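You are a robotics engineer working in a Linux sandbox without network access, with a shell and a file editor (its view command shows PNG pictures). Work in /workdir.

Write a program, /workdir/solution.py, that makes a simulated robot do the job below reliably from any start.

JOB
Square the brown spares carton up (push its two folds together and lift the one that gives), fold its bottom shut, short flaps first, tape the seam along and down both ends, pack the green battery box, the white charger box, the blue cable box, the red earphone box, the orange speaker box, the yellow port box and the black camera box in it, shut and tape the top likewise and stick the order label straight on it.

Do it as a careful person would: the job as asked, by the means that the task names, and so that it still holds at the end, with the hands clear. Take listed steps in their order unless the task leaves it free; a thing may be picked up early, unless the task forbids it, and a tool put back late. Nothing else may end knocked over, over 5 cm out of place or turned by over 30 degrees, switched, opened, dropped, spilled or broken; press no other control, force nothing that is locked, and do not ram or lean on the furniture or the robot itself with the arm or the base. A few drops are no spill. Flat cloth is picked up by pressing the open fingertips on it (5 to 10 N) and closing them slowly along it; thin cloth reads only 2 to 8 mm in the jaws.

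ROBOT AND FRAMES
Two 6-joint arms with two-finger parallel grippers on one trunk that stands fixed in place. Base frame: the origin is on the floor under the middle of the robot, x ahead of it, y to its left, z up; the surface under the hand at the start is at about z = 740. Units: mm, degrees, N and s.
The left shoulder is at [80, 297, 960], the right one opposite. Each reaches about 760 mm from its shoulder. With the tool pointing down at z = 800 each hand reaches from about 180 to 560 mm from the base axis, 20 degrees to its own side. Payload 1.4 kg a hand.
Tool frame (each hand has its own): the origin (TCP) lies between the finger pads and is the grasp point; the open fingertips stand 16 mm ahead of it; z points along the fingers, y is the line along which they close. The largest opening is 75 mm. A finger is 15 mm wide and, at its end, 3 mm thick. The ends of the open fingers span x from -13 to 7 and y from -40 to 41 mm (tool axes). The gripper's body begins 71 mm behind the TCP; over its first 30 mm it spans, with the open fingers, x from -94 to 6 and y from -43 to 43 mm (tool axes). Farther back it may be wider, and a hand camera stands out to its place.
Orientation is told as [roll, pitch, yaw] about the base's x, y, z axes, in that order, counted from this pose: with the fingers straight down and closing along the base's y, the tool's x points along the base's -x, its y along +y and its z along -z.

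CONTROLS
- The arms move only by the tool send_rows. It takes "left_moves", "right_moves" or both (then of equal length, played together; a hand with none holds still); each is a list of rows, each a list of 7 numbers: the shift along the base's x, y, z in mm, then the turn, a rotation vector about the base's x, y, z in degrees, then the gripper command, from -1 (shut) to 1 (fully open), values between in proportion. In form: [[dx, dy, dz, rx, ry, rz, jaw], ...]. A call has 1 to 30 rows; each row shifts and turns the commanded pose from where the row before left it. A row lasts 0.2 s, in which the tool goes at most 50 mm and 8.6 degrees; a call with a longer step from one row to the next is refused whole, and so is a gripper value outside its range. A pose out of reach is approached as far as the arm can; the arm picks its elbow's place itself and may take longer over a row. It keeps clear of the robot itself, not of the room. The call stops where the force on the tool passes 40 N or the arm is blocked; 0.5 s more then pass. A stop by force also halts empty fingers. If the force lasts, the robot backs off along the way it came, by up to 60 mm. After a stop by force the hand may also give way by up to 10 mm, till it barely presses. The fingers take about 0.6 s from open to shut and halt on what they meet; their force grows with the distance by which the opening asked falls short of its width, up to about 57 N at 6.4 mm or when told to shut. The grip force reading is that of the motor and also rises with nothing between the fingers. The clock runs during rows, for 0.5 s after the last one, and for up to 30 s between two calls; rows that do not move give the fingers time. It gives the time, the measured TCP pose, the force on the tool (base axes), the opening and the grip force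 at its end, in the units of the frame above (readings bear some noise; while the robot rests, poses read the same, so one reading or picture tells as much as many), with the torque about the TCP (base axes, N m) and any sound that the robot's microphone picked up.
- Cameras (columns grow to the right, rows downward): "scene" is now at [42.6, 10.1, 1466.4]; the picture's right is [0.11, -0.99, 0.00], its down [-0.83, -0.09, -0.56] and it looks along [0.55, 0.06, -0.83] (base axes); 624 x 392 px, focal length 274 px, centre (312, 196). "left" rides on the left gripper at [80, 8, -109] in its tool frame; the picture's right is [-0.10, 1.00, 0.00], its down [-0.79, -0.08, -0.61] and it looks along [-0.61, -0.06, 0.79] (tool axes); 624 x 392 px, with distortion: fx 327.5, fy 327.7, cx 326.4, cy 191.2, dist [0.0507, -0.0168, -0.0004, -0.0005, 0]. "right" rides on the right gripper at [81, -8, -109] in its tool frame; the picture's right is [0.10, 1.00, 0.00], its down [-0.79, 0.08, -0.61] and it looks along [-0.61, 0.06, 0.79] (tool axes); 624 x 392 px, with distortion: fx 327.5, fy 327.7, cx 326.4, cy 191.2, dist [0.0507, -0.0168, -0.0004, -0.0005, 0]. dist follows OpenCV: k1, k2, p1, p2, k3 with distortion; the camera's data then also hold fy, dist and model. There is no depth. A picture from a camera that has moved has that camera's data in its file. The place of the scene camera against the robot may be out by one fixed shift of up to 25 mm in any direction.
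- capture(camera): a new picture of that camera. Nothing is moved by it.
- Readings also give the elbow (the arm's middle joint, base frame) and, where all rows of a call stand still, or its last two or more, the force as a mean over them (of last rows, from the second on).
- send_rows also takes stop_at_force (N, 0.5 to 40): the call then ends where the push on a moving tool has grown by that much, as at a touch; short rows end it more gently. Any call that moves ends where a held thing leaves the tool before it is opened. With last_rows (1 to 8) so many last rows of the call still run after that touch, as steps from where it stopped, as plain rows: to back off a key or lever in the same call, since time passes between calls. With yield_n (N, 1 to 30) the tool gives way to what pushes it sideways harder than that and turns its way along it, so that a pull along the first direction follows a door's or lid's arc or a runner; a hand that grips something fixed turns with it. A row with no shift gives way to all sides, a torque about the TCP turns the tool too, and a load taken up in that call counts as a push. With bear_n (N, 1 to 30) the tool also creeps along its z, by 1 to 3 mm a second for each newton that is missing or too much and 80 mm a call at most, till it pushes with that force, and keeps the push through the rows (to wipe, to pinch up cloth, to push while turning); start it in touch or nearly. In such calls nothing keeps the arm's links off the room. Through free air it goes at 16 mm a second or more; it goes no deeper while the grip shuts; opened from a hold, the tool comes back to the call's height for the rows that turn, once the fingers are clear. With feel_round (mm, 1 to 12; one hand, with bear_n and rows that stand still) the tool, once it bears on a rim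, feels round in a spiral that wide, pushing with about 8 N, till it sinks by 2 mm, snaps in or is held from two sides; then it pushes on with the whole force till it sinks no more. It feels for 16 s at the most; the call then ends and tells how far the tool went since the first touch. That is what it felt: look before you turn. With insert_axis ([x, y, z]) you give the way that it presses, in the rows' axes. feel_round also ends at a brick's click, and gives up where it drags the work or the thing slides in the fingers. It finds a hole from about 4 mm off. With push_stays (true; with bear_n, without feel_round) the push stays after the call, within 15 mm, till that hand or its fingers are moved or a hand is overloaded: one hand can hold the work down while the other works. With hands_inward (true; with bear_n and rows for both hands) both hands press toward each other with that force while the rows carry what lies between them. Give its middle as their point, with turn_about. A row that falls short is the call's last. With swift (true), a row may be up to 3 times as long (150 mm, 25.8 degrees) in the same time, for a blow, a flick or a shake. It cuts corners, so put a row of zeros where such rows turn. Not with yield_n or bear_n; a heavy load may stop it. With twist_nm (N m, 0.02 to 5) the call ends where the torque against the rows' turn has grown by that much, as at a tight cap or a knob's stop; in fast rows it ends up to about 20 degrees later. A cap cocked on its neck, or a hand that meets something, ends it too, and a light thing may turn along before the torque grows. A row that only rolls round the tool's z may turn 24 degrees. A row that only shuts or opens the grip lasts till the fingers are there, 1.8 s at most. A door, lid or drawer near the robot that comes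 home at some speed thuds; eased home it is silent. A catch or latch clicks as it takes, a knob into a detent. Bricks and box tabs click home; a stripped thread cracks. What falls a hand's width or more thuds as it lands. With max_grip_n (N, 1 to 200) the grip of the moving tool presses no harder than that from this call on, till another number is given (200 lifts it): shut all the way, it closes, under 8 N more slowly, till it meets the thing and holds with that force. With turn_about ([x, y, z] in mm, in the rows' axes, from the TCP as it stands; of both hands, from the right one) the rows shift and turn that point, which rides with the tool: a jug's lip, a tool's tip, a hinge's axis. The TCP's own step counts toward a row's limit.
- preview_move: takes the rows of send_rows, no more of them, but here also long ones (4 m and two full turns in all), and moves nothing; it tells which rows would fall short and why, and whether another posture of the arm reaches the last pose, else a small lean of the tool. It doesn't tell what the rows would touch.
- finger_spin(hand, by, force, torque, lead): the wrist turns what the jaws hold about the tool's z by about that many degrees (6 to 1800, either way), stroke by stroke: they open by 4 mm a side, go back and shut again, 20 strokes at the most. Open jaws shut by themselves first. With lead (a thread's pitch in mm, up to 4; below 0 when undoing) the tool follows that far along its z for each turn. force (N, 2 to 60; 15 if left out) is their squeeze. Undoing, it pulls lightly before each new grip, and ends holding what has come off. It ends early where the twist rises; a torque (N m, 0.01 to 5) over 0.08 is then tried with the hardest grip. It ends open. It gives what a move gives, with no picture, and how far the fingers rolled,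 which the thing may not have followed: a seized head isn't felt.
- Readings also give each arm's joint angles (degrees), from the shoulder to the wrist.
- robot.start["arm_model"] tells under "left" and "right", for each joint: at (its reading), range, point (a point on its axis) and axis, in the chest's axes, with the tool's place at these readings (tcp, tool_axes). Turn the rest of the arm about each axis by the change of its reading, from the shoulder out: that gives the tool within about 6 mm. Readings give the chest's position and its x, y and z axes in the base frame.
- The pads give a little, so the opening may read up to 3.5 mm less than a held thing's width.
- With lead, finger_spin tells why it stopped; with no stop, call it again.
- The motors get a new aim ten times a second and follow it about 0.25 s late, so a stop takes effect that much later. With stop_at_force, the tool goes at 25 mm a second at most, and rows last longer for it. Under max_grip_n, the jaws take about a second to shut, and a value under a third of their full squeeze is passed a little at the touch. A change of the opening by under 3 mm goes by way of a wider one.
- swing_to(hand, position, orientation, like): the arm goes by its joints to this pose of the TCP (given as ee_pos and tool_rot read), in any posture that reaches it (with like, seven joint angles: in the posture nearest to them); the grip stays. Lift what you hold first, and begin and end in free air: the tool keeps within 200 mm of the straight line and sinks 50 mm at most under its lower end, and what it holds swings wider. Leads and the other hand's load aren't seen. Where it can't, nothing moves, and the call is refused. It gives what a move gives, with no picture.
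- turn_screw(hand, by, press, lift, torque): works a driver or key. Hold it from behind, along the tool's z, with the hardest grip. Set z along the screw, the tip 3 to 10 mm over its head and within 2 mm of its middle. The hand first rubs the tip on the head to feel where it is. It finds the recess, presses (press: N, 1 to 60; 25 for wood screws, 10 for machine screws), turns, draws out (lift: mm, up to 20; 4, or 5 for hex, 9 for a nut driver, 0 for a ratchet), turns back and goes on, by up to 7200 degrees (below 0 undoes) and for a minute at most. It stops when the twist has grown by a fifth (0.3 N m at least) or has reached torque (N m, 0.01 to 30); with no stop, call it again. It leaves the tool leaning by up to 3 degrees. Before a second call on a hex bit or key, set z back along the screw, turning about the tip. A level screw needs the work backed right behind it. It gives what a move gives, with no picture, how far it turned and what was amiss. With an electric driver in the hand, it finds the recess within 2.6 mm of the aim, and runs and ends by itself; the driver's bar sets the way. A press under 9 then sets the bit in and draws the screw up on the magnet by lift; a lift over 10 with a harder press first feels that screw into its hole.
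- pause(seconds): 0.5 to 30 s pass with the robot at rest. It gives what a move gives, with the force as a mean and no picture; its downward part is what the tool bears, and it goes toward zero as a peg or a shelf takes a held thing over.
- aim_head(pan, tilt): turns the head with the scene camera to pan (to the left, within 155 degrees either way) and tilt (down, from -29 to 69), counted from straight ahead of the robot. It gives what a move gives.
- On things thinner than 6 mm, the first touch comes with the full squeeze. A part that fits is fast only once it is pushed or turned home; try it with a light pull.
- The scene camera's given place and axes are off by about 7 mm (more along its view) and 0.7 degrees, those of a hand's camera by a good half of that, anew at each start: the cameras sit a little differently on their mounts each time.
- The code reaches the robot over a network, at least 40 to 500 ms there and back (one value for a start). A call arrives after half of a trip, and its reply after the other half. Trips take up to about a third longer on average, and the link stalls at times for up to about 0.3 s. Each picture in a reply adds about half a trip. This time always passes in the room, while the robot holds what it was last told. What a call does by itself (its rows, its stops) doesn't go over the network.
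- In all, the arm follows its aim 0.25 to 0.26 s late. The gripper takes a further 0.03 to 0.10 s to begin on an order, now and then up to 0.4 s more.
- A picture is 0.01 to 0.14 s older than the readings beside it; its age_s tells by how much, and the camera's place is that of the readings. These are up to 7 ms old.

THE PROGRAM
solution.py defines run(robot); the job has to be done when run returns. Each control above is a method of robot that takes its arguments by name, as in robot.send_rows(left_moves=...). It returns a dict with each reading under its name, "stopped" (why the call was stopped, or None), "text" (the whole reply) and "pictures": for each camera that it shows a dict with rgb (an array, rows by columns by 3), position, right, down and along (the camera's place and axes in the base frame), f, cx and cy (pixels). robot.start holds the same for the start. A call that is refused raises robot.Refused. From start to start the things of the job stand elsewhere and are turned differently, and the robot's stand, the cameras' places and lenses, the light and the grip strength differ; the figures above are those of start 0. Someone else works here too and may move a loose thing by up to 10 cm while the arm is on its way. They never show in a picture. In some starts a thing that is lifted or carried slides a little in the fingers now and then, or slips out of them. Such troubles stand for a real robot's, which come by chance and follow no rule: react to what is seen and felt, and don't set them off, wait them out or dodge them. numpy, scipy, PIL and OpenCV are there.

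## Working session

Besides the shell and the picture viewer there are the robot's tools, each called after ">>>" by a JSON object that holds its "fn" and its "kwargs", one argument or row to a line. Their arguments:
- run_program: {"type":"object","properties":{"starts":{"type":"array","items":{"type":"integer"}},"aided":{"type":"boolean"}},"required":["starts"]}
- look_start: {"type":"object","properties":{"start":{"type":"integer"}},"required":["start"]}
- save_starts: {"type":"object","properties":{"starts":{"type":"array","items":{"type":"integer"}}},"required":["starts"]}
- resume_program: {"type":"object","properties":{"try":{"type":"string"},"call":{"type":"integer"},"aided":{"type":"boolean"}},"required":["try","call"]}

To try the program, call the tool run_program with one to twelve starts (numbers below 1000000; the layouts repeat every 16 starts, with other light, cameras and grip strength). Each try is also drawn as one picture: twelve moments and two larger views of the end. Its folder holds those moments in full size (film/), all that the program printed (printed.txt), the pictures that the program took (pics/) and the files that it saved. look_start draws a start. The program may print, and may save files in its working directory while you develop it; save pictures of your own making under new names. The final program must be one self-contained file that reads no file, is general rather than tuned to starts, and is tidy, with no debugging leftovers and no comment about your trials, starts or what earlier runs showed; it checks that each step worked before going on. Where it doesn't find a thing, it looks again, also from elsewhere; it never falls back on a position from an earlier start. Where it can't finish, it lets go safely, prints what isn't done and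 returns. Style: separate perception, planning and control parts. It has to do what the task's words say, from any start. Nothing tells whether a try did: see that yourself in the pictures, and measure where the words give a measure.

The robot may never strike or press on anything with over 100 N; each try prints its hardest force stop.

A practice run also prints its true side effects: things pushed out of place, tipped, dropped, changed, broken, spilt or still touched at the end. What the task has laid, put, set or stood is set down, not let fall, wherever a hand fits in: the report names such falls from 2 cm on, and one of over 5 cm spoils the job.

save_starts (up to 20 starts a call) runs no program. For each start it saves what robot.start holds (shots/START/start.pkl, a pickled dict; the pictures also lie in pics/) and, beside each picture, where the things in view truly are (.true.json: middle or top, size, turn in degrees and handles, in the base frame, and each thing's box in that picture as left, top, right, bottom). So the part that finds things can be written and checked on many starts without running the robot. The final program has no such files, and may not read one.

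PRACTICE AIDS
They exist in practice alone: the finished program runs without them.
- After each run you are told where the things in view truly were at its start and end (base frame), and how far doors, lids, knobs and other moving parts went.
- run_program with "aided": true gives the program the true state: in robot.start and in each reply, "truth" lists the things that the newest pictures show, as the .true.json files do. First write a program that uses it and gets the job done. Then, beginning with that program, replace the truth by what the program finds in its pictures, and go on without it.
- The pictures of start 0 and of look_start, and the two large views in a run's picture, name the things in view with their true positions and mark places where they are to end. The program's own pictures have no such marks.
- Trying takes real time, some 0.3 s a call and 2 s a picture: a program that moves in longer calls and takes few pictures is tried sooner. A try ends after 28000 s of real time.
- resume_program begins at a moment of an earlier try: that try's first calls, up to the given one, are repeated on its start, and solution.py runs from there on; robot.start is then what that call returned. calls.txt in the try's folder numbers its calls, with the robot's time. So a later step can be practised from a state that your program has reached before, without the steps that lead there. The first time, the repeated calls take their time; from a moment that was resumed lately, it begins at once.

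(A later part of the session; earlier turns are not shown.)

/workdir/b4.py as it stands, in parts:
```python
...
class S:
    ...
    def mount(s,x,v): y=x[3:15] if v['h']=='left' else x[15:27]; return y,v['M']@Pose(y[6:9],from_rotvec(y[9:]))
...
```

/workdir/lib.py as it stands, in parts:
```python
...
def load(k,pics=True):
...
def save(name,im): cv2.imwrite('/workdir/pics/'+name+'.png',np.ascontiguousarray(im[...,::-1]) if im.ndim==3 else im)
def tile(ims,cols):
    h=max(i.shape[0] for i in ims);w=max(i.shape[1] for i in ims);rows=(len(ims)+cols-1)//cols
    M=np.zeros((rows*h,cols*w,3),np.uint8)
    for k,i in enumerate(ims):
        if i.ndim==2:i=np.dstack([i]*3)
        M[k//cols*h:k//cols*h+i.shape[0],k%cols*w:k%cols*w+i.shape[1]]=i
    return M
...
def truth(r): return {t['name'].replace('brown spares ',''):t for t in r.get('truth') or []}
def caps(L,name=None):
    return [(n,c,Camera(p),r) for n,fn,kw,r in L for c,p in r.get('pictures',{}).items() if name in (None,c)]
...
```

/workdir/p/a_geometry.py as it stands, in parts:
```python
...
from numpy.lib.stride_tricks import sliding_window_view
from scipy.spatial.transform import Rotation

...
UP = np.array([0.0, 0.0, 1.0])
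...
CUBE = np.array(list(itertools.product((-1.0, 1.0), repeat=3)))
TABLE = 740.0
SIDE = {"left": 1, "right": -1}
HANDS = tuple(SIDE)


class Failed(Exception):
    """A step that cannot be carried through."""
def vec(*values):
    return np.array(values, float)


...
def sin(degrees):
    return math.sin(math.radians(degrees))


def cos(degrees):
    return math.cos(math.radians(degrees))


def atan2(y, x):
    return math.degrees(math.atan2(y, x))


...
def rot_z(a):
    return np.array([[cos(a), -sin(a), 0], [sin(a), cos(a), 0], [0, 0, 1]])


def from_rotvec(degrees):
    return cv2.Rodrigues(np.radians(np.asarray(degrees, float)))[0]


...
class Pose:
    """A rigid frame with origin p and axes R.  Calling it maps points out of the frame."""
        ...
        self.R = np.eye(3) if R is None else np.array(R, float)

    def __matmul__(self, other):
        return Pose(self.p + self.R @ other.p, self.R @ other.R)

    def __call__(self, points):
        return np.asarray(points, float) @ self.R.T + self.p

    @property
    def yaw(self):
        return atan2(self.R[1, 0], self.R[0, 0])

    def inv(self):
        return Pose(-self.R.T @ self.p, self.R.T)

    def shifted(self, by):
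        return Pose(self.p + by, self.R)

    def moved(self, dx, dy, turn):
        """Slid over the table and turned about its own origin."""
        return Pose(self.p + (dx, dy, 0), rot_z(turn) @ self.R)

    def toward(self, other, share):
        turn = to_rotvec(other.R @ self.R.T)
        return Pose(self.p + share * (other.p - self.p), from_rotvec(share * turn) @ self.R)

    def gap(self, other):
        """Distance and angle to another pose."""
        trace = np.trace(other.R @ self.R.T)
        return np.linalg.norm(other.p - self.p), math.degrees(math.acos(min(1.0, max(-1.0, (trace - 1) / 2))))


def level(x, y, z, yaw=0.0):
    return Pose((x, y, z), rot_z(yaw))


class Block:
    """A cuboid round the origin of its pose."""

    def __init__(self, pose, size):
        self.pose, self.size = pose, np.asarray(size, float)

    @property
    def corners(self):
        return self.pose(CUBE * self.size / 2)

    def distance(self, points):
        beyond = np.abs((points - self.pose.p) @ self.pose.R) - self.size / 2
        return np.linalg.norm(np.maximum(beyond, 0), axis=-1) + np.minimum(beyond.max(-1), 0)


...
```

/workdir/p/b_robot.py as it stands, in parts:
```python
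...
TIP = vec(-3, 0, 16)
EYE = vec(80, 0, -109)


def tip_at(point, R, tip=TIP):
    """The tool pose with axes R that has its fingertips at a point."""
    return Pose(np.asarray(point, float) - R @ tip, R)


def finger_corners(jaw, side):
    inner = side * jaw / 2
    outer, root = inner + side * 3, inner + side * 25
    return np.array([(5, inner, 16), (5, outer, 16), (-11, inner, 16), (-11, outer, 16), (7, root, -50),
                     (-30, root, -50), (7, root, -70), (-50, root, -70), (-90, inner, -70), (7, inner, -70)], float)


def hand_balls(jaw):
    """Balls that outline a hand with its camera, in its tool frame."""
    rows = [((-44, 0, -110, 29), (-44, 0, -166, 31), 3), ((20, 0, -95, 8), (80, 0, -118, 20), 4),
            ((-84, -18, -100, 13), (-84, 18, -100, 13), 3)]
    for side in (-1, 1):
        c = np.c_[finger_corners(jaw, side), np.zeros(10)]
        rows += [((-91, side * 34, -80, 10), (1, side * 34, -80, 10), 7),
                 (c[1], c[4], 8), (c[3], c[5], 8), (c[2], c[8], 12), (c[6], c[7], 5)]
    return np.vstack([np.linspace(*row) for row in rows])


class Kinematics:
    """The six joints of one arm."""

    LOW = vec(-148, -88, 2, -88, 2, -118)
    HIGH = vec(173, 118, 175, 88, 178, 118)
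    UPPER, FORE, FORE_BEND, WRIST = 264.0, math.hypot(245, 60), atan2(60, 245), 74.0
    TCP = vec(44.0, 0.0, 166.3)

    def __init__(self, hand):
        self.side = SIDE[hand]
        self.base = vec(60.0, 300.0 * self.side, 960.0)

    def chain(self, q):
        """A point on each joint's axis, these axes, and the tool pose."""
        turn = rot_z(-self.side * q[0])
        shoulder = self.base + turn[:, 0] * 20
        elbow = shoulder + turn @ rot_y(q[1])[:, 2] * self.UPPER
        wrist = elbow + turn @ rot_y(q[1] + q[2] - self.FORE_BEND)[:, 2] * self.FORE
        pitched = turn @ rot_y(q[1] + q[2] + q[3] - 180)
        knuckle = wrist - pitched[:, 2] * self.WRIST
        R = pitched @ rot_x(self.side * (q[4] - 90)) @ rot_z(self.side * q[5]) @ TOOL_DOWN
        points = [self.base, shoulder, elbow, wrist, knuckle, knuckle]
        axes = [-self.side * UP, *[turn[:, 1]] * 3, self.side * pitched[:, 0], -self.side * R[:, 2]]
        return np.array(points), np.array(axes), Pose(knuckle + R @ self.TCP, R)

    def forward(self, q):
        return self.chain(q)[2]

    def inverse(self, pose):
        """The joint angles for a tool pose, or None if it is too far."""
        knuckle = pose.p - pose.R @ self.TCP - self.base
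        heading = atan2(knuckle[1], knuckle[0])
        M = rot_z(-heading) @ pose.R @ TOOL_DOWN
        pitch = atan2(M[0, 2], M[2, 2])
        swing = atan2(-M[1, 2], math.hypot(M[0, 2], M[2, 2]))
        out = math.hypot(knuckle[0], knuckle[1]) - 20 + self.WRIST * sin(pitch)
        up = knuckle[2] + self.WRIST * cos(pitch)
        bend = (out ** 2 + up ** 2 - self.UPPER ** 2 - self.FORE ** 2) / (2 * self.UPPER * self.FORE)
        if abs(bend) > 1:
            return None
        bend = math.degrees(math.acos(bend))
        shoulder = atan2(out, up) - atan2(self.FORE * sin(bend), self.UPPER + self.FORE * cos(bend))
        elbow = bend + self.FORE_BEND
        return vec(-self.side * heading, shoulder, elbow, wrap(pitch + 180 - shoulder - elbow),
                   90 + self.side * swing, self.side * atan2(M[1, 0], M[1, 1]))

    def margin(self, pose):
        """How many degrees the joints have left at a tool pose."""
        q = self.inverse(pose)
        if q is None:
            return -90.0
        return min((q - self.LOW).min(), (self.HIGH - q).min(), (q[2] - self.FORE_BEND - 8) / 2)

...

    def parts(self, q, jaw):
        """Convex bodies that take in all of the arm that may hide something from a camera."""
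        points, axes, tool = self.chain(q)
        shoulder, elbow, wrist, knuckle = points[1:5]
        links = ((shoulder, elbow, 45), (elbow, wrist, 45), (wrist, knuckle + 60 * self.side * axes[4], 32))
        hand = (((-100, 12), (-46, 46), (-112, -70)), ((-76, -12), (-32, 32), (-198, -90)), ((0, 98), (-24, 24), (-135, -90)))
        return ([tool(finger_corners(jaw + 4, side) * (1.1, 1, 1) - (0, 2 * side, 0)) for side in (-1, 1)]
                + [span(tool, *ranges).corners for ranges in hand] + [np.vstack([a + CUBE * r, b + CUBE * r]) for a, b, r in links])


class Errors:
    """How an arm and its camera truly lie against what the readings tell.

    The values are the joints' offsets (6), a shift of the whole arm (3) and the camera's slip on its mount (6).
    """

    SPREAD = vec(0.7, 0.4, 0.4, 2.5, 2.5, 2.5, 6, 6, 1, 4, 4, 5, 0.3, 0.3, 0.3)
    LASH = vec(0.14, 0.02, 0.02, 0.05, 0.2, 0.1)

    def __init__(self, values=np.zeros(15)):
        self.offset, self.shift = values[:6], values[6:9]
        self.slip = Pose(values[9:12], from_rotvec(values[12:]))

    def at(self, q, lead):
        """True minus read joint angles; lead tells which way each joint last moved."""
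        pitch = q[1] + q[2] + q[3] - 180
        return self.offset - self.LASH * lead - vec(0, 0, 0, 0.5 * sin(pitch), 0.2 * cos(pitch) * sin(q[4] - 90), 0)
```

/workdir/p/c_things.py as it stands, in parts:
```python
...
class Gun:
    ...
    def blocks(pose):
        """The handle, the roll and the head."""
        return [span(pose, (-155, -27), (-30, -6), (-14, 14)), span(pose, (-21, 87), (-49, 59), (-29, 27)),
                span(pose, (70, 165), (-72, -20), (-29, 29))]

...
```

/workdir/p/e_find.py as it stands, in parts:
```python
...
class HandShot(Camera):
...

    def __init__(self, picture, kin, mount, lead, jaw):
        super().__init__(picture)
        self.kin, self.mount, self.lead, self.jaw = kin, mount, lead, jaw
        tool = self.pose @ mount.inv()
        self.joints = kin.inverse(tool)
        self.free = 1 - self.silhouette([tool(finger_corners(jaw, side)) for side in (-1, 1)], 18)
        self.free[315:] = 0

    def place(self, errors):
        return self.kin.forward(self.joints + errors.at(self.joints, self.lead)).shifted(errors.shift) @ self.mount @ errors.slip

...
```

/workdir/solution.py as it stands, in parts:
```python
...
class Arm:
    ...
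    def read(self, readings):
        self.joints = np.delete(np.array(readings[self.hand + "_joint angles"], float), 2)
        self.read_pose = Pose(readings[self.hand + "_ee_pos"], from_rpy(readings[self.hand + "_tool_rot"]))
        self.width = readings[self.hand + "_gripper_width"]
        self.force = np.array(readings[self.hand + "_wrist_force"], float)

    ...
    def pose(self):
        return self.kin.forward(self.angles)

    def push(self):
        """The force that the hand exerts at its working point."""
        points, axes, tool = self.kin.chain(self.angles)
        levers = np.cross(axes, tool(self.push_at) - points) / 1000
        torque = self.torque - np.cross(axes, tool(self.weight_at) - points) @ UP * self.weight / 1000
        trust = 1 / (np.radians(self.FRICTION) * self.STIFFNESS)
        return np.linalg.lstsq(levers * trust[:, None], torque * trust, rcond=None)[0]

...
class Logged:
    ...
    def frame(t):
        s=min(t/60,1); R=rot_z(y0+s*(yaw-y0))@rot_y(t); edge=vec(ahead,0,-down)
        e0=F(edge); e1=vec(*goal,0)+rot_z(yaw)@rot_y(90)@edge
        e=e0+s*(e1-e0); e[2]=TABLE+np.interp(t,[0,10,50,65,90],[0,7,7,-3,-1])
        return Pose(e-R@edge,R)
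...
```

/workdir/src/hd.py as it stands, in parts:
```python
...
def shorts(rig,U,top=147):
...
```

```bash
cd /workdir; cat lib.py a8.py; OMP_NUM_THREADS=1 timeout 100 python3 a8.py; ls runs | tr '\n' ' '; cat src/e12.py src/e14.py
```

```text
import pickle, glob, cv2, numpy as np
np.set_printoptions(precision=1,suppress=True,linewidth=200)
def rundir(k):
    k=str(k).split('_')
    return sorted(glob.glob(f'/workdir/runs/{int(k[0]):03d}_'+('start'+k[1] if len(k)>1 else '*')))[0]
def load(k,pics=True):
    out=[]
    with open(rundir(k)+'/log.pkl','rb') as f:
        while True:
            try: e=pickle.load(f)
            except Exception: break
            if pics:
                for p in e[3].get('pictures',{}).values(): p['rgb']=cv2.imdecode(p['rgb'],1)
            out.append(e)
    return out
for _f in ('kin','cam'): exec(open(f'/workdir/src/{_f}.py').read())
def ortho(cam,z=740,x=(100,1000),y=(-750,600),res=1.0,grid=100):
    X,Y=np.meshgrid(np.arange(x[1],x[0],-res),np.arange(y[1],y[0],-res),indexing='ij')
    im=cam.sample(np.stack([X,Y,np.full_like(X,z)],-1)).copy()
    if grid:
        o=im.copy()
        for gx in range(int(np.ceil(x[0]/grid))*grid,int(x[1]),grid):
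            r=int((x[1]-gx)/res); cv2.line(o,(0,r),(im.shape[1],r),(0,255,255),1); cv2.putText(im,str(gx),(2,r-2),0,0.4,(255,255,0),1)
        for gy in range(int(np.ceil(y[0]/grid))*grid,int(y[1]),grid):
            c=int((y[1]-gy)/res); cv2.line(o,(c,0),(c,im.shape[0]),(0,255,255),1); cv2.putText(im,str(gy),(c+2,12),0,0.4,(255,255,0),1)
        im=cv2.addWeighted(im,0.8,o,0.2,0)
    return im
def save(name,im): cv2.imwrite('/workdir/pics/'+name+'.png',np.ascontiguousarray(im[...,::-1]) if im.ndim==3 else im)
def tile(ims,cols):
    h=max(i.shape[0] for i in ims);w=max(i.shape[1] for i in ims);rows=(len(ims)+cols-1)//cols
    M=np.zeros((rows*h,cols*w,3),np.uint8)
    for k,i in enumerate(ims):
        if i.ndim==2:i=np.dstack([i]*3)
        M[k//cols*h:k//cols*h+i.shape[0],k%cols*w:k%cols*w+i.shape[1]]=i
    return M
def shot(i): return pickle.load(open(f'/workdir/shots/{i}/start.pkl','rb'))
def shot_truth(i):
    import json; T={}
    for c in ['scene','left','right']:
        for t in json.load(open(f'/workdir/shots/{i}/pics/000_{c}.true.json'))['things']: T[t['name'].replace('brown spares ','')]=t
    return T
def truth(r): return {t['name'].replace('brown spares ',''):t for t in r.get('truth') or []}
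def caps(L,name=None):
    return [(n,c,Camera(p),r) for n,fn,kw,r in L for c,p in r.get('pictures',{}).items() if name in (None,c)]
def planeview(cam,F,u,v,res=0.5,grid=20):
    """ortho picture of the xy plane of frame F; x to the right, y up"""
    U,V=np.meshgrid(np.arange(u[0],u[1],res),np.arange(v[1],v[0],-res))
    im=cam.sample(F(np.stack([U,V,0*U],-1))); im=(255*(im/255.)**0.6).astype(np.uint8); o=im.copy()
    for g in range(int(np.ceil(u[0]/grid))*grid,int(u[1]),grid):
        c=int((g-u[0])/res); cv2.line(o,(c,0),(c,9999),(0,255,255),1); cv2.putText(im,str(g),(c+1,12),0,0.35,(255,255,0),1)
    for g in range(int(np.ceil(v[0]/grid))*grid,int(v[1]),grid):
        r=int((v[1]-g)/res); cv2.line(o,(0,r),(9999,r),(0,255,255),1); cv2.putText(im,str(g),(2,r-2),0,0.35,(255,255,0),1)
    return cv2.addWeighted(im,0.75,o,0.25,0)
def truepose(r,h):
    a=r['state']['arms'][h]; return Kinematics(h).forward(a['joints']+a['offset'])
def truecam(cam,r,h):
    a=r['state']['arms'][h]; return cam.placed(truepose(r,h)@Kinematics(h).forward(a['joints']).inv()@cam.pose)
def tagged(run):
    """(tag, camera name, Camera, reply) of a survey run"""
    out=[];tag=None
    for n,fn,kw,r in load(run):
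        if fn=='note': tag=kw.get('k')
        elif fn=='capture':
            for c,p in r['pictures'].items(): out.append((tag,c,Camera(p),r)); tag=None
    return out
from lib import *
K={h:Kinematics(h) for h in HANDS}
sizes={}
for i in range(16):
    T=shot_truth(i); out=[]
    for n,t in T.items():
        if not n.endswith(' box'): continue
        sizes.setdefault(n,set()).add(tuple(t['size']))
        h='left' if t['centre'][1]>0 else 'right'; ok={0:set(),90:set()}
        for k in (0,90,180,270):
            for p in range(-10,51,5):
                P=Pose([*t['centre'][:2],762],from_rpy([0,-p,t['yaw']+90+k]))
                if min(K[h].margin(P),K[h].margin(P.shifted(UP*50)))>3: ok[k%180].add(p)
        if t['size'][1]>65: ok[90]=set()
        out.append('%s%d,%d:%s/%s'%(n[:3],*t['centre'][:2],min(ok[0],default='X'),min(ok[90],default='X')))
    c=T.get('carton'); g=T.get('red tape gun'); l=T.get('order label'); b=T.get('carton leaflet')
    f=lambda t:t and '%d,%d,%d'%(*t['centre'][:2],t['yaw'])
    print(i,'C',f(c),'G',f(g),'L',f(l),'B',f(b),'|',' '.join(out))
print(sizes)
0 C 473,75,-93 G None L 728,-385,-133 B None | gre448,280:-10/X whi670,267:35/X blu664,361:50/X red353,334:-10/-10 ora561,253:5/-10 yel396,-295:-10/-10 bla667,99:X/40
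1 C 481,-13,-78 G None L 728,-431,-120 B None | gre421,178:-10/X whi668,93:40/X blu521,216:-10/X red330,151:-10/-10 ora680,304:35/X yel378,-378:-10/-10 bla624,223:25/30
2 C 448,99,-99 G None L 737,-326,-131 B None | gre677,-11:X/X whi407,331:-10/-10 blu658,340:X/X red370,406:-10/-10 ora528,292:-10/-5 yel375,-242:-10/-10 bla571,376:10/10
3 C 438,-83,-75 G None L 682,-482,-143 B None | gre665,106:X/X whi424,133:-10/-10 blu422,255:-10/X red501,237:-10/-5 ora559,123:15/15 yel307,-421:-10/-10 bla314,229:-10/-10 ope560,450:-10/X
4 C 420,-19,-111 G None L 635,-394,-132 B None | gre414,179:-10/X whi275,161:-10/-10 blu539,227:0/X red274,308:-10/-10 ora556,314:5/-10 yel325,-331:-10/-10 bla428,282:-10/-10
5 C 387,41,-94 G None L 642,-343,-136 B None | gre399,232:-10/X whi295,263:-10/-10 blu578,71:X/X red258,353:-10/-10 ora505,296:-10/-5 yel297,-343:-10/-10 bla492,211:-10/-5
6 C 395,74,-92 G None L 645,-331,-124 B None | gre420,323:-10/X whi292,290:-10/-10 blu575,249:-10/X red258,402:-10/-10 ora539,353:-5/0 yel265,-277:-10/-10 bla398,413:-10/-10
7 C 523,-87,-100 G None L None B None | gre547,227:5/X whi379,130:-10/-10 blu722,-102:X/X red421,231:-10/-10 ora678,191:X/40 yel480,-414:-10/-10 bla743,35:X/X
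8 C 387,98,-89 G None L 651,-319,-134 B None | gre584,106:25/X whi265,300:-10/-10 blu436,268:-10/X red364,380:-10/-10 ora585,222:-10/15 yel310,-267:-10/-10 bla575,364:-10/10
9 C 514,-56,-88 G None L None B None | gre501,157:-5/X whi382,141:-10/-10 blu596,129:25/X red398,241:-10/-10 ora646,226:X/30 yel400,-434:-10/-10 bla512,246:-5/-10 ope610,450:X/X
10 C 435,95,-90 G None L 671,-288,-132 B None | gre506,274:-10/X whi635,372:25/X blu637,126:X/X red317,343:-10/-10 ora418,407:-10/-10 yel334,-258:-10/-10 bla650,221:45/30
11 C 443,59,-92 G None L 659,-309,-127 B None | gre350,286:-10/X whi427,401:-10/-10 blu513,240:-5/X red248,265:-10/-10 ora539,401:0/0 yel291,-266:-10/-10 bla322,396:-10/-10
12 C 411,-13,-88 G None L 641,-430,-135 B None | gre467,193:-10/X whi581,145:-10/20 blu591,327:X/X red292,251:-10/-10 ora272,159:-10/-10 yel288,-342:-10/-10 bla381,210:-10/-10
13 C 485,-22,-97 G None L 749,-395,-138 B None | gre647,178:X/X whi418,159:-10/-10 blu641,-160:35/X red543,206:0/5 ora556,314:-10/5 yel393,-358:-10/-10 bla362,262:-10/-10
14 C 384,27,-89 G None L 663,-357,-122 B None | gre382,243:-10/X whi529,246:0/-10 blu591,34:30/X red274,233:-10/-10 ora591,138:-10/20 yel309,-320:-10/-10 bla527,343:-10/0
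15 C 442,14,-76 G None L 748,-350,-127 B None | gre480,229:-10/X whi363,198:-10/-10 blu599,231:15/X red333,285:-10/-10 ora536,362:0/-10 yel345,-327:-10/-10 bla421,325:-10/-10
{'green battery box': {(54.0, 72.0, 18.0)}, 'white charger box': {(46.0, 62.0, 34.0)}, 'blue cable box': {(40.0, 76.0, 24.0)}, 'red earphone box': {(52.0, 58.0, 28.0)}, 'orange speaker box': {(44.0, 56.0, 26.0)}, 'yellow port box': {(42.0, 52.0, 20.0)}, 'black camera box': {(38.0, 48.0, 22.0)}, 'open hand-over box': {(190.0, 170.0, 45.0)}}
003_start0 004_start0 005_start0 005_start1 005_start8 006_start8 007_start8 008_start8 009_start8 010_start8 011_start8 012_start8 013_start8 014_start8 015_start8 016_start8 017_start8 018_start8 019_start8 020_start8 021_start8 022_start8 023_start8 024_start8 025_start8 026_start8 027_start8 028_start8 029_start8 030_start8 031_start8 032_start8 033_start8 034_start16 034_start17 034_start18 034_start19 034_start20 034_start21 034_start22 034_start23 def run(robot):
    robot,rig=dev(robot); setoff(rig,*OFF[8])
    c=robot.truth['carton']; C=Pose([*c['centre'][:2],740],rot_z(c['yaw']+90))
    c=square(rig,C,tops=((135,20),)); park(rig); c=tc(rig)
    assert abs(c.angle-90)<12
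    tumble(rig,upframe(c),123.5,136,88.5,(0,20),(420,20),0); park(rig); c=tc(rig)
    c=shorts(rig,upframe(c))
    shift(rig,upframe(c),123.5,(0,15),(400,20),65); park(rig); c=tc(rig)
def run(robot):
    robot,rig=dev(robot); setoff(rig,*OFF[8]); park(rig)
    rng=np.random.default_rng(0)
    def row(a,b): return [*map(float,np.r_[b.p-a.p,to_rotvec(b.R@a.R.T)]),-1.0]
    def rnd(arm,y):
        for _ in range(500):
            P=Pose([rng.uniform(280,450),y,rng.uniform(850,1080)],from_rpy([rng.uniform(0,70)*arm.kin.side,rng.uniform(-50,0),rng.uniform(-100,100)]))
            if arm.kin.margin(P)>20 and arm.kin.margin(P.shifted([0,-y*1.1,0]))>15: return P
    for k in range(60):
        l,r=rnd(rig.left,200),rnd(rig.right,-200)
        robot.note(l=freeze(l),r=freeze(r))
        try: o=robot.preview_move(left_moves=[row(rig.left.command,l)]+[[0,-10,0,0,0,0,-1]]*22,right_moves=[row(rig.right.command,r)]+[[0,10,0,0,0,0,-1]]*22)
        except robot.Refused as e: print(e); continue
        if k<2: print(o['text'][:600],list(o))
    for h in (-40,-25,-10):
        for y in (-100,-50,0,50,100):
            for z in (875,793):
                r=gunpose([380,y+50,z],h,48)@TURNED; robot.note(r=freeze(r))
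                o=robot.preview_move(right_moves=[row(rig.right.command,r)]+[[-10,0,0,0,0,0,-1]]*22)
    print(o['text'][:500])
    rig.travel(left=Pose([200,-20,1150],tool_axes([-0.15,-1,0.1],[1,0,-0.5]))); robot.capture(camera='left')
```

View /workdir/start0/pics/000_scene.png

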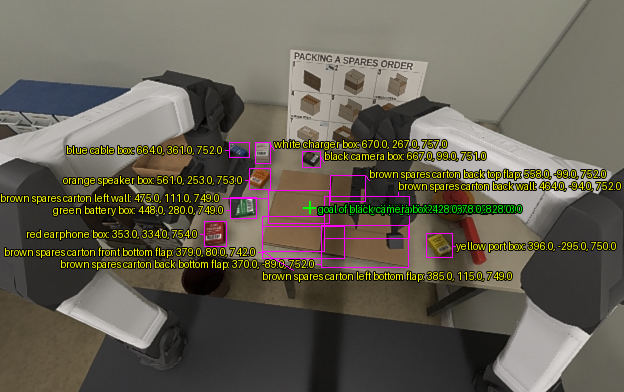

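```bash
cd /workdir
cat > c1.py <<'E'
from lib import *
ims=[]
for run in (22,23,24,25,26,27,29,30,33):
    C=[c for c in caps(load(run)) if c[1]=='scene']; print(run,[c[0] for c in C])
E
timeout 200 python3 c1.py
```

```text
22 [0, 5, 7, 9, 11, 15, 16, 18, 21, 23, 25, 30, 32, 34, 39, 42, 44, 47, 52, 54]
23 [0, 1, 6, 8, 13, 23, 26, 28, 30, 32, 35]
24 [70, 71, 74, 76]
25 [47, 48, 51, 53, 55, 57, 60, 62, 64, 66, 69, 72, 74, 76, 82, 84, 89, 99, 102, 104, 106]
26 [99, 100, 104, 106, 108, 110, 112, 114, 116, 118, 121, 129, 131, 133, 135, 137]
27 [140, 143, 145, 147, 149, 151, 153, 155, 157, 159, 161]
29 [140, 143, 145, 147, 149, 151, 153, 155, 157, 159, 168, 175]
30 [140, 143, 145, 147, 149, 151, 153, 155, 157, 159, 161, 170, 177]
33 [177, 178, 186, 194, 205, 208, 212, 213]
```

```bash
cd /workdir; cat > c1.py <<'E'
from lib import *
ims=[]
for run,ns in ((22,(25,39,47)),(25,(53,82,106)),(30,(140,177)),(33,(212,))):
    for n,c,cam,r in caps(load(run)):
        if c=='scene' and n in ns: ims.append(cv2.resize((255*(cam.rgb[50:290,170:470]/255.)**.8).astype(np.uint8),None,fx=1.5,fy=1.5,interpolation=cv2.INTER_CUBIC))
save('o',tile(ims,3))
E
timeout 200 python3 c1.py
```

```text
(no output)
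```

View /workdir/pics/o.png

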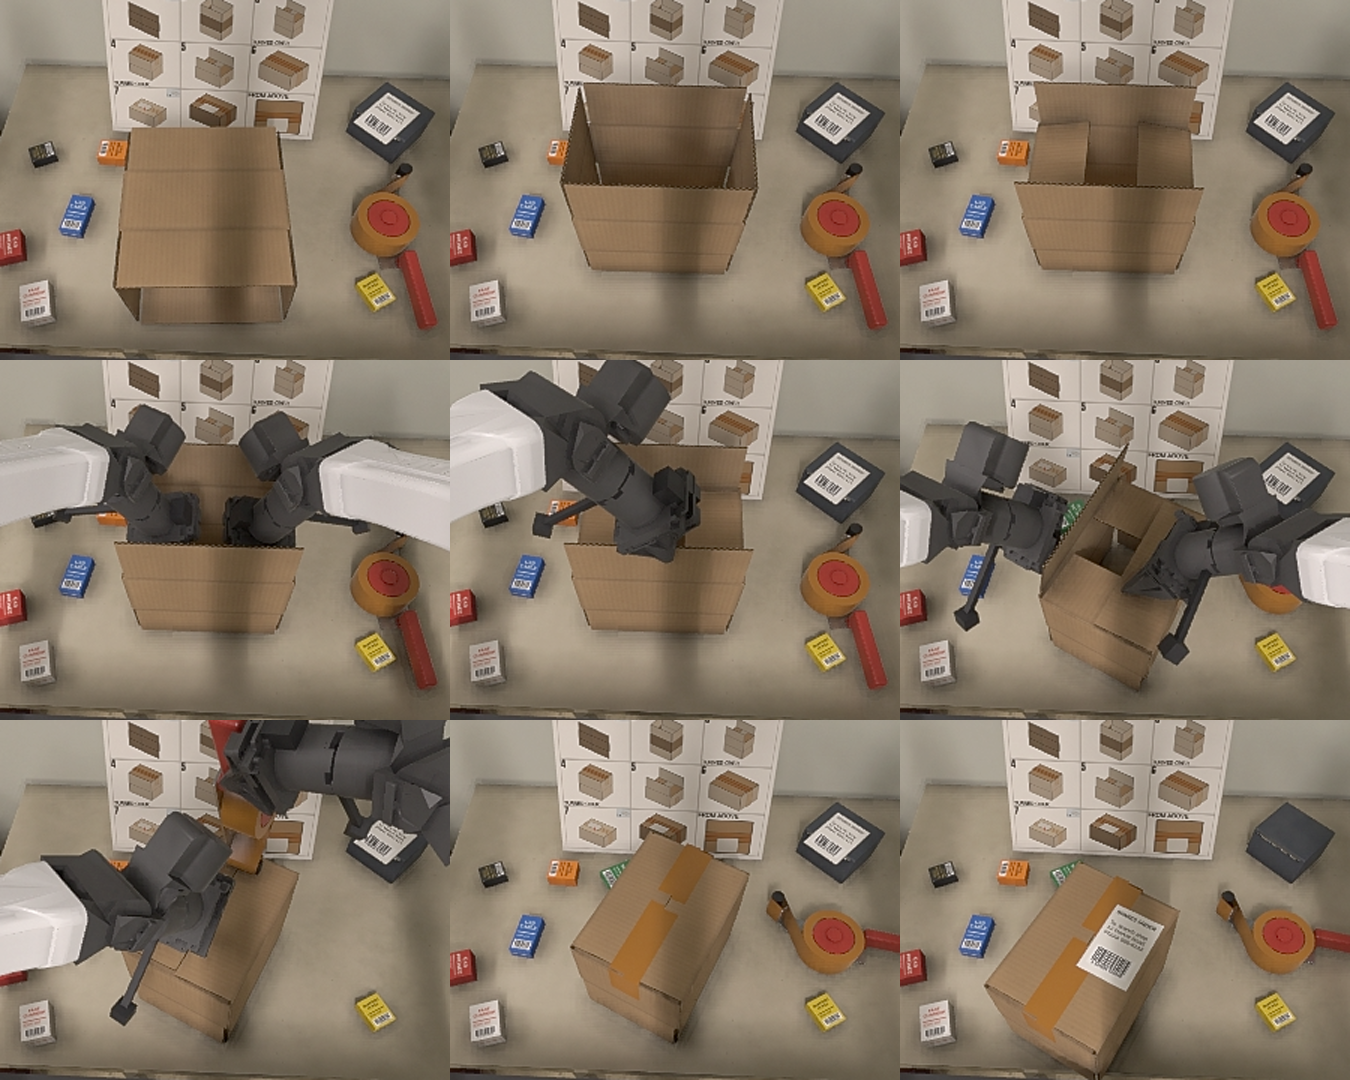

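```bash
cd /workdir; cp -r p p_v1; python3 - <<'E'
import re
def sub(f,a,b):
    s=open(f).read(); assert s.count(a)==1,(f,a,s.count(a)); open(f,'w').write(s.replace(a,b))
f='p/a_geometry.py'; s=open(f).read()
i=s.index('    def distance(self, points):')
s=s[:i]+'''    @property
    def balls(self):
        """Points all over it, as balls of no size."""
        return np.c_[self.pose(LATTICE * self.size / 2), np.zeros(len(LATTICE))]


def span(frame, x, y, z):
    """The block that fills the given ranges of a frame."""
    low, high = np.array([x, y, z], float).T
    return Block(frame @ Pose((low + high) / 2), np.abs(high - low))


def carried(pose, balls):
    """Balls (rows of x, y, z, radius) mapped out of a frame."""
    return np.column_stack([pose(balls[:, :3]), balls[:, 3]])


class Solids:
    """Blocks to measure distances to."""

    def __init__(self, blocks):
        self.axes = np.array([block.pose.R.T for block in blocks]).reshape(-1, 3, 3)
        self.centres = np.array([block.pose.p @ block.pose.R for block in blocks]).reshape(-1, 3, 1)
        self.halves = np.array([block.size / 2 for block in blocks]).reshape(-1, 3, 1)

    def clearance(self, balls):
        """The least room between the balls and the blocks."""
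        beyond = np.abs(self.axes @ balls[:, :3].T - self.centres) - self.halves
        distance = np.sqrt((np.maximum(beyond, 0) ** 2).sum(1)) + np.minimum(beyond.max(1), 0)
        return (distance - balls[:, 3]).min(initial=np.inf)


def between(a, b):
    """The least room between two sets of balls."""
    return (cdist(a[:, :3], b[:, :3]) - a[:, None, 3] - b[:, 3]).min(initial=np.inf)


'''
s=s.replace("from scipy.spatial.transform","from scipy.spatial.distance import cdist\nfrom scipy.spatial.transform")
s=s.replace("TABLE = 740.0\n","LATTICE = np.array(list(itertools.product(np.linspace(-1, 1, 5), np.linspace(-1, 1, 4), (-1, 1))))\nTABLE = 740.0\n")
s=s.replace("HANDS = tuple(SIDE)\n","HANDS = tuple(SIDE)\nOTHER = dict(zip(HANDS, HANDS[::-1]))\n")
open(f,'w').write(s)

f='p/b_robot.py'; s=open(f).read()
i=s.index('def hand_balls(jaw):'); j=s.index('class Kinematics')
s=s[:i]+'''@lru_cache(maxsize=None)
def hand_balls(jaw):
    """Balls that outline a hand with its camera, in its tool frame.  The first FINGER_BALLS outline the fingers."""
    fingers = []
    body = [((-44, 0, -110, 29), (-44, 0, -166, 31), 3), ((20, 0, -95, 8), (80, 0, -118, 20), 4),
            ((-84, -18, -100, 13), (-84, 18, -100, 13), 3)]
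    for side in (-1, 1):
        c = np.c_[finger_corners(jaw, side), np.zeros(10)]
        fingers += [(c[1], c[4], 8), (c[3], c[5], 8), (c[2], c[8], 12)]
        body += [((-91, side * 34, -80, 10), (1, side * 34, -80, 10), 7), (c[6], c[7], 5)]
    return np.vstack([np.linspace(*row) for row in fingers + body])


def slack(q, lead):
    """How far the links lag behind their motors, by play and by weight; lead tells which way each joint last moved."""
    pitch = q[1] + q[2] + q[3] - 180
    return LASH * lead + vec(0, 0, 0, 0.5 * sin(pitch), 0.2 * cos(pitch) * sin(q[4] - 90), 0)


class Errors:
    """How an arm and its camera truly lie against what the readings tell.

    The values are the joints' offsets (6), a shift of the whole arm (3) and the camera's slip on its mount (6).
    """

    SPREAD = vec(0.7, 0.4, 0.4, 2.5, 2.5, 2.5, 6, 6, 1, 4, 4, 5, 0.3, 0.3, 0.3)

    def __init__(self, values=np.zeros(15)):
        self.offset, self.shift = values[:6], values[6:9]
        self.slip = Pose(values[9:12], from_rotvec(values[12:]))


'''+s[j:]
s=s.replace("EYE = vec(80, 0, -109)\n","EYE = vec(80, 0, -109)\nFINGER_BALLS = 56\nOPEN = 75.0\nLASH = vec(0.14, 0.02, 0.02, 0.05, 0.2, 0.1)\n")
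s=s.replace('''    def __init__(self, hand):
        self.side = SIDE[hand]
        self.base = vec(60.0, 300.0 * self.side, 960.0)
''','''    def __init__(self, hand, errors=Errors()):
        self.side, self.offset = SIDE[hand], errors.offset
        self.base = vec(60.0, 300.0 * self.side, 960.0) + errors.shift
''').replace('''"""The six joints of one arm."""''','''"""The six joints of one arm, with their angles as the motors count them."""''')
s=s.replace("        turn = rot_z(-self.side * q[0])\n","        q = q + self.offset\n        turn = rot_z(-self.side * q[0])\n")
s=s.replace("self.side * atan2(M[1, 0], M[1, 1]))\n","self.side * atan2(M[1, 0], M[1, 1])) - self.offset\n")
i=s.index('    def margin(self, pose):'); j=s.index('    def parts(self, q, jaw):')
s=s[:i]+'''    def margin(self, q):
        """How many degrees the joints have left."""
        if q is None:
            return -90.0
        return min((q - self.LOW).min(), (self.HIGH - q).min(), (q[2] - self.FORE_BEND - 8) / 2)

    def balls(self, q, jaw):
        """Balls that outline the hand, the forearm and the wrist."""
        points, axes, tool = self.chain(q)
        elbow, wrist, knuckle = points[2:5]
        ends = np.array([(*elbow, 40), (*wrist, 40), (*wrist, 30), (*(knuckle + 60 * self.side * axes[4]), 30)])
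        return np.vstack([carried(tool, hand_balls(round(jaw))), self.ALONG_LINKS @ ends])

'''+s[j:]
s=s.replace("    TCP = vec(44.0, 0.0, 166.3)\n","    TCP = vec(44.0, 0.0, 166.3)\n    ALONG_LINKS = np.vstack([np.linspace((1, 0, 0, 0), (0, 1, 0, 0), 7), np.linspace((0, 0, 1, 0), (0, 0, 0, 1), 3)])\n")
i=s.rindex('class Errors:')
s=s[:i]+'''class Load:
    """What a hand holds, in its tool frame."""

    def __init__(self, weight=0.0, centre=TIP, blocks=()):
        self.weight, self.centre, self.blocks = weight, centre, blocks
        self.balls = np.vstack([np.zeros((0, 4))] + [block.balls for block in blocks])


class Aim:
    """Where a hand is to be, how far open, and with what force it is to push at which point of its tool frame."""

    def __init__(self, pose, jaw=0.0, push=(0, 0, 0), at=TIP):
        self.pose, self.jaw, self.push, self.at = pose, jaw, np.array(push, float), at

    def toward(self, other, share):
        blend = [a + share * (b - a) for a, b in ((self.jaw, other.jaw), (self.push, other.push), (self.at, other.at))]
        return Aim(self.pose.toward(other.pose, share), *blend)

    def shifted(self, by):
        return Aim(self.pose.shifted(by), self.jaw, at=self.at)

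    def opened(self, jaw):
        return Aim(self.pose, jaw, self.push, self.at)

    def pushing(self, push):
        return Aim(self.pose, self.jaw, push, self.at)


def touch(point, R, push=(0, 0, 0), jaw=0.0, finger=0):
    """The aim with axes R that has the middle between the fingertips, or one of them (-1 or 1), at a point."""
    at = TIP + (0, finger * jaw / 2, 0)
    return Aim(Pose(point - R @ at, R), jaw, push, at)


class ArmModel:
    """An arm as it truly is, with its soft joints and what it holds."""

    STIFFNESS = vec(80, 80, 80, 10, 10, 10)
    FLEX = vec(0, 0, 0, 1, 1, 1)

    def __init__(self, hand):
        self.hand, self.errors, self.kin, self.load = hand, Errors(), Kinematics(hand), Load()

    def levers(self, q, at):
        """The torque (N m) on each joint for a newton along each axis at a point of the tool."""
        points, axes, tool = self.kin.chain(q)
        return np.cross(axes, tool(at) - points) / 1000

    def burden(self, q):
        return self.levers(q, self.load.centre) @ UP * self.load.weight

    def give(self, q, aim):
        """By how many degrees the joints give way to an aim's push and the load."""
        if not self.load.weight and not aim.push.any():
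            return np.zeros(6)
        torque = self.levers(q, aim.at) @ aim.push + self.burden(q)
        return np.degrees(torque / self.STIFFNESS) + self.FLEX * torque

    def balls(self, q, jaw):
        return np.vstack([self.kin.balls(q, jaw), carried(self.kin.forward(q), self.load.balls)])


'''
i=s.index('def tip_at('); j=s.index('def finger_corners')
s=s[:i]+s[j:]
open(f,'w').write(s)
sub('p/e_find.py','''    def __init__(self, picture, kin, mount, lead, jaw):
        super().__init__(picture)
        self.kin, self.mount, self.lead, self.jaw = kin, mount, lead, jaw
        tool = self.pose @ mount.inv()
        self.joints = kin.inverse(tool)
''','''    def __init__(self, picture, hand, mount, lead, jaw):
        super().__init__(picture)
        self.hand, self.mount, self.jaw = hand, mount, jaw
        tool = self.pose @ mount.inv()
        motors = Kinematics(hand).inverse(tool)
        if motors is None:
            raise Failed(f"the {hand} arm is stretched too far to tell its posture")
        self.joints = motors - slack(motors, lead)
''')
sub('p/e_find.py','self.kin.forward(self.joints + errors.at(self.joints, self.lead)).shifted(errors.shift) @ self.mount','Kinematics(self.hand, errors).forward(self.joints) @ self.mount')
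E
cat runs/030_start8/printed.txt | cut -c1-220 | head -50; grep -n "def run" -A22 runs/026_start8/solution.py 2>/dev/null | cut -c1-260; ls runs/026_start8; cat runs/026_start8/printed.txt | cut -c1-200
```

```text
33.569176236917485
#140 lifted [395.  15. 876.] h155 Z [ -0.   0. -57.] a88 r1 bb90 fb90 lb92 rb93 ft1 lt0 
     roller [89.9 -3.  11.8] lam22 F [-0.3  0.1 -6.1] L [-52.    4.   67.4] [ 0.3  0.1 -0.6]
#143 aside [395.  15. 876.] h155 Z [ -0.   0. -57.] a88 r0 bb90 fb90 lb92 rb93 
     roller [89.3 -2.9 11.5] lam22 F [-0.3  0.1 -6.1] L [ 8.7 57.9 55.9] [ 0.3  0.8 -8.6]
   #144 !! heard: rip, snap, rip
#145 hop [395.  14. 876.] h155 Z [ -0.  -0. -57.] a88 r0 bb90 fb90 lb92 rb93 
     roller [-22.3   1.2  12.8] lam31 F [-0.8 -0.1 -6.1] L [ 8.6 57.7 56.1] [ 0.3  0.8 -8.7]
   #146 !! heard: rip, rip
#147 along [395.  14. 876.] h155 Z [ -0.  -0. -57.] a88 r0 bb90 fb90 lb92 rb93 
     roller [-110.     4.4   10.7] lam36 F [-0.1  0.1 -6.4] L [ 8.6 57.7 56.1] [ 0.3  0.8 -8.7]
#149 corner [395.  14. 876.] h155 Z [ -0.   0. -57.] a88 r0 bb90 fb90 lb92 rb93 
     roller [-149.6   -1.1  -16.6] lam46 F [ 1.   0.9 -0.8] L [ 9.  57.2 55.6] [  0.1   0.8 -13.1]
   #150 !! heard: rip
#151 in [395.  14. 876.] h155 Z [ -0.   0. -57.] a88 r0 bb90 fb90 lb92 rb93 
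     roller [-138.2   -0.9  -17.3] lam47 F [ 4.8  0.8 -0.7] L [10.1 56.6 56.2] [ -2.1   1.1 -12.8]
   #152 !! heard: rip
#153 down [395.  14. 876.] h155 Z [ -0.   0. -57.] a88 r0 bb90 fb90 lb92 rb93 
     roller [-139.2   -0.8  -57.8] lam47 F [ 6.1  1.3 -2. ] L [ 9.3 56.5 54.7] [ -3.4   1.3 -12.5]
#155 tilt42 [395.  14. 876.] h155 Z [ -0.   0. -57.] a88 r0 bb90 fb90 lb92 rb93 
     roller [-139.4    1.3  -58. ] lam41 F [ 6.   0.9 -1.3] L [ 9.3 56.5 54.7] [ -3.4   1.3 -12.5]
   #156 !! heard: snap
#157 tilt37 [395.  14. 876.] h155 Z [ -0.   0. -57.] a88 r0 bb90 fb90 lb92 rb93 
     roller [-141.7    2.   -55.4] lam36 F [ 7.1  2.4 -3.3] L [ 9.4 56.4 55.4] [ -3.3   1.2 -12.6]
#159 off [395.  14. 876.] h155 Z [ -0.   0. -57.] a88 r0 bb90 fb90 lb92 rb93 
     roller [-160.9    4.2  -55. ] lam25 F [ 0.1 -0.2 -0.7] L [ 9.5 56.3 56.4] [ -0.2   1.2 -12.8]
#161 away [395.  14. 876.] h155 Z [  0.   0. -57.] a88 r1 bb90 fb90 lb92 rb93 
     roller [-168.5    0.7   43.1] lam24 F [ 0.2 -0.4  0. ] L [ 12.4 120.4 118.8] [-0.7  0.2  0.5]
#170 389s  ([356.0, -64.0, 876.0], -25.0, 90) bbf=90 Fbf=90 lbf=91 bw=92 lw=87 | L err[-2.3 -2.1  2.4] [-0.2 -0.6 -0. ] F[ 0.7  0.4 -1.8] w0.1 R err[-3.2 -0.6  2.5] [ 0.4 -0.8 -1.1] F[ 0.9  0.2 -2.3] w0.0
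     {'name': 'red tape gun', 'centre': [441.0, -325.0, 769.0], 'size': [307.0, 125.0, 58.0], 'yaw': 79.0, 'tilt': 0, 'foot_top_z': [740.0, 798.0], 'handles': [[440.0, -420.0, 769.0]]}
#177  [395.  14. 876.] h155 Z [  0.   0. -57.] a88 r1 bb90 fb90 lb92 lt0 
628:def run(robot):
629-    robot,rig=dev(robot)
630-    c=tc(rig)
631-    c=longs(rig,seamframe(c)); S=KEEP['S']=seamframe(c); h=atan2(S.R[1,0],S.R[0,0])
632-    G=Pose([442,-323,769],rot_z(80)); g=G@TURNED
633-    rig.travel(right=Aim(g.shifted([0,0,100]),50)); rig.move(right=g,speed=60,rest=2); rig.jaws(right=0,rest=4); KEEP['grasp']=G.inv()@rig.right.pose; print(KEEP['grasp'].p)
634-    hold_gun(rig.right,KEEP['grasp']); rig.move(right=g.shifted(UP*200),speed=100)
635-    A,st=taper(rig,S,h)
636-    rig.travel(right=A(165,50,25,n=-100)); rig.move(right=A(165,50,25)); st('hover')
637-    rig.move(right=[A(160,-55,20),A(142,-55,20)],speed=60,rest=1); st('near')
638-    L=rig.left.aim; LA=lambda f:Aim(L.pose,L.jaw,L.push+S.R[:,0]*f)
639-    rig.move(right=[A(136,-55,20,-2),A(136,-55,20,-4),A(136,-55,20,-5)],left=[LA(1),LA(2),LA(3)],rest=2); st('press')
640-    rig.move(right=A(136,-12,22,-5),speed=40); st('up')
641-    rig.move(right=[A(136,-4,24,-2),A(135,4,25,-1),A(128,11,27,0,-1),A(115,12,28,0,-3),A(80,12,28,0,-6)],left=[LA(1),LA(0)],speed=30); st('top')
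642-    robot.capture(camera='left')
calls.txt
film
film.png
log.pkl
pics
printed.txt
solution.py
#100  [397.  17. 876.] h155 Z [  0.  -0. -57.] a88 r0 bb0 fb-0 lb92 
#104 th8 4.0 4.7 [396.  15. 876.] h155 Z [  0.   0. -57.] a88 r1 bb9 fb10 lb92 rb93 L err[-0.1 -0.  -0.5] [ 0.4 -0.1 -0. ] F[-2.  -3.1  0.3] w0.0 R err[-2.2 -2.  -3.8] [-0.7  0.8  0. ] F[ 1.9  3.9 -0.
#106 th20 5.7 6.3 [396.  16. 876.] h155 Z [  0.  -0. -57.] a88 r0 bb14 fb21 lb92 rb93 L err[4.  7.9 1.6] [ 1.3 -1.1  0.9] F[-0.9 -6.7 -3.7] w0.0 R err[-3.1 -3.7 -4.3] [-0.9  1.   0. ] F[ 2.6  5.4 -2.2
#108 th35 6.8 5.9 [396.  16. 876.] h155 Z [  0.  -0. -57.] a88 r0 bb34 fb40 lb92 rb93 L err[3.5 5.3 0.8] [ 1.3 -1.5  1. ] F[-2.6 -5.2 -3.1] w0.0 R err[-1.8 -2.5 -5.2] [-0.6  0.7 -0.5] F[ 1.8  4.1 -2.7
#110 th50 7.8 6.1 [396.  16. 876.] h155 Z [  0.  -0. -57.] a88 r1 bb50 fb54 lb92 rb93 L err[4.1 4.5 1. ] [ 0.9 -1.6  0.8] F[-2.5 -4.8 -5.3] w0.0 R err[-1.8 -2.8 -2.4] [-0.6  0.6 -0.5] F[ 1.7  3.9 -4.5
#112 th65 7.1 5.6 [396.  16. 876.] h155 Z [  0.   0. -57.] a88 r1 bb74 fb71 lb92 rb93 L err[ 4.   1.8 -5.5] [ 1.  -0.6  0.8] F[-3.4 -1.2 -4.1] w0.0 R err[-0.8 -0.6 -2.1] [ 0.   0.4 -0.8] F[ 0.4  1.  -
#114 th80 6.4 5.6 [395.  15. 876.] h155 Z [  0.   0. -57.] a88 r0 bb90 fb86 lb92 rb93 L err[ 4.2  3.8 -5. ] [ 1.3 -0.1  1.4] F[-1.9 -0.6 -4.9] w0.0 R err[ 0.3  0.1 -0.6] [ 0.4  0.  -0.8] F[-0.4 -0.3 -
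#116 th90 7.2 6.1 [395.  13. 876.] h155 Z [  0.  -0. -57.] a88 r0 bb90 fb90 lb92 rb93 L err[3.6 4.3 4.8] [ 0.6 -0.3  1.8] F[ 1.1 -2.9 -9. ] w0.0 R err[2.5 2.  4.3] [ 1.  -0.8 -0.9] F[-0.8 -1.3 -5. ] w
#118 straddle [395.  14. 876.] h155 Z [ -0.   0. -57.] a88 r1 bb90 fb90 lb92 rb93 lt0 L err[ 2.9 -4.   5.7] [-0.6 -1.  -0.2] F[  0.9  -0.4 -10.8] w37.5 R err[2.9 2.7 3.7] [ 1.2 -0.9 -0.8] F[-1.2 -1.9 
#122 held [395.  14. 876.] h155 Z [ -0.   0. -57.] a88 r1 bb90 fb90 lb92 rb93 ft2 lt0 L err[ 2.8 -4.4  5.2] [-0.3 -0.6  0.1] F[  1.4  -0.7 -14.1] w37.5
[-47.8 -19.3  -2.5]
#129 hover [395.  14. 876.] h155 Z [ -0.   0. -57.] a88 r1 bb90 fb90 lb92 rb93 ft2 lt0 
     roller [157.2  -1.2  49.8] lam24 F [ 0.1 -0.4  0.6] L [-45.1   4.1  59.4] [  1.6  -0.1 -14.1]
#131 near [395.  14. 876.] h155 Z [ -0.   0. -57.] a88 r1 bb90 fb90 lb92 rb93 lt0 
     roller [137.7  -1.5 -57.3] lam19 F [ 0.  -0.4  0.8] L [-45.1   4.1  59.5] [  1.6  -0.1 -14.1]
#133 press [395.  14. 876.] h155 Z [ -0.   0. -57.] a88 r1 bb90 fb90 lb92 rb93 lt0 
     roller [143.7  -0.2 -52.5] lam20 F [-5.6 -0.2  0.3] L [-45.8   5.2  58.9] [  4.6  -0.2 -14. ]
   #134 !! heard: rip
#135 up [395.  14. 876.] h155 Z [ -0.   0. -57.] a88 r1 bb90 fb90 lb92 rb93 ft2 lt0 
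     roller [138.5  -4.5 -17.1] lam22 F [-5.7 -0.6  1.3] L [-45.8   5.2  58.9] [  4.6  -0.2 -14. ]
   #136 !! heard: rip
#137 top [395.  14. 876.] h155 Z [ -0.   0. -57.] a88 r1 bb90 fb90 lb92 rb93 ft2 lt0 
     roller [89.  -6.5 12.3] lam29 F [-0.6  0.3 -6. ] L [-45.2   3.7  59.5] [  1.8  -0.  -14.4]
```

```bash
cd /workdir; cat > c2.py <<'E'
from lib import *
L=load('30'); 
for n,fn,kw,r in L:
    if fn=='send_rows': print([k for k in r]); print(r['text'][-300:]); break
import glob
for f in sorted(glob.glob('runs/0[012]*/printed.txt')):
    for l in open(f):
        if '!!' in l and 'heard' not in l: print(f[5:8],l.strip()[:300])
E
timeout 100 python3 c2.py | awk '!s[substr($0,12,40)]++' | head -30; python3 - <<'E'
from lib import *
for i in range(16,24):
    L=load(f'34_{i}',False); last={}
    for n,fn,kw,r in L:
        if fn=='note': tag=kw
        if 'left_ee_pos' in r: ee=(r['time_s'],r['left_ee_pos'],r['right_ee_pos'])
        for m,t in truth(r).items():
            if 'centre' in t and ('carton' not in m or m=='carton'):
                if m in last and np.linalg.norm(np.array(t['centre'])-last[m][0])>15: print(i,m,last[m],'->',t['centre'],n,ee)
                last[m]=(t['centre'],n)
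E
```

```text
['stopped', 'text', 'time_s', 'left_ee_pos', 'left_tool_rot', 'left_wrist_force', 'left_moment', 'left_gripper_width', 'left_gripper_force', 'left_joint angles', 'left_elbow', 'right_ee_pos', 'right_tool_rot', 'right_wrist_force', 'right_moment', 'right_gripper_width', 'right_gripper_force', 'right_joint angles', 'right_elbow', "left joints allow a turn about the tool's z of", "right joints allow a turn about the tool's z of", 'chest position', 'chest axes', 'head pan, tilt', 'truth', 'pictures', 'state']
1, -30.4]
right_elbow: [79.8, -287.0, 1220.6]
left joints allow a turn about the tool's z of: [140.0, -100.0]
right joints allow a turn about the tool's z of: [150.0, -90.0]
chest position: [-0.0, 0.3, 960.1]
chest axes: [[1.0, 0.0, 0.0], [0.0, 1.0, 0.0], [0.0, 0.0, 1.0]]
head pan, tilt: [2.3, 60.7]
006 #36 !! right hand out of reach, approached as far as the arm can: row 13 (row 13: the arm would meet the other arm; short by 11.0 mm and 0.0 degrees)
008 #20 !! stopped in row 4 (right hand): the arm was blocked (hand on something outside); the commanded pose is now the measured one
008 #21 !! stopped in row 8 (left hand): the arm was blocked (hand on something outside); the commanded pose is now the measured one
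008 #22 !! stopped in row 8 (right hand): the arm was blocked (hand on something outside); the commanded pose is now the measured one
008 #23 !! stopped in row 10 (right hand): the arm was blocked (hand on something outside); the commanded pose is now the measured one
008 #25 !! stopped in row 3 (right hand): the arm was blocked (hand on something outside); the commanded pose is now the measured one
016 #7 !! stopped in row 4 (left hand): the force on the tool passed its limit at 40 N (the readings are from after the stop); the commanded pose is now the measured one
016 #9 !! stopped in row 6 (left hand): the force on the tool passed its limit at 40 N (the readings are from after the stop); the commanded pose is now the measured one
021 #10 !! stopped in row 10 (left hand): the force on the tool passed its limit at 40 N (the readings are from after the stop); the commanded pose is now the measured one
023 #29 !! stopped in row 15 (left hand): the force on the tool passed its limit at 42 N (the readings are from after the stop); the commanded pose is now the measured one
027 #139 !! left hand out of reach, approached as far as the arm can: row 4 (row 4: the arm would meet the other arm; short by 14.0 mm and 1.0 degrees)
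027 #148 !! right hand out of reach, approached as far as the arm can: row 3 (row 3: the arm would meet the robot's body; short by 8.0 mm and 1.0 degrees)
```

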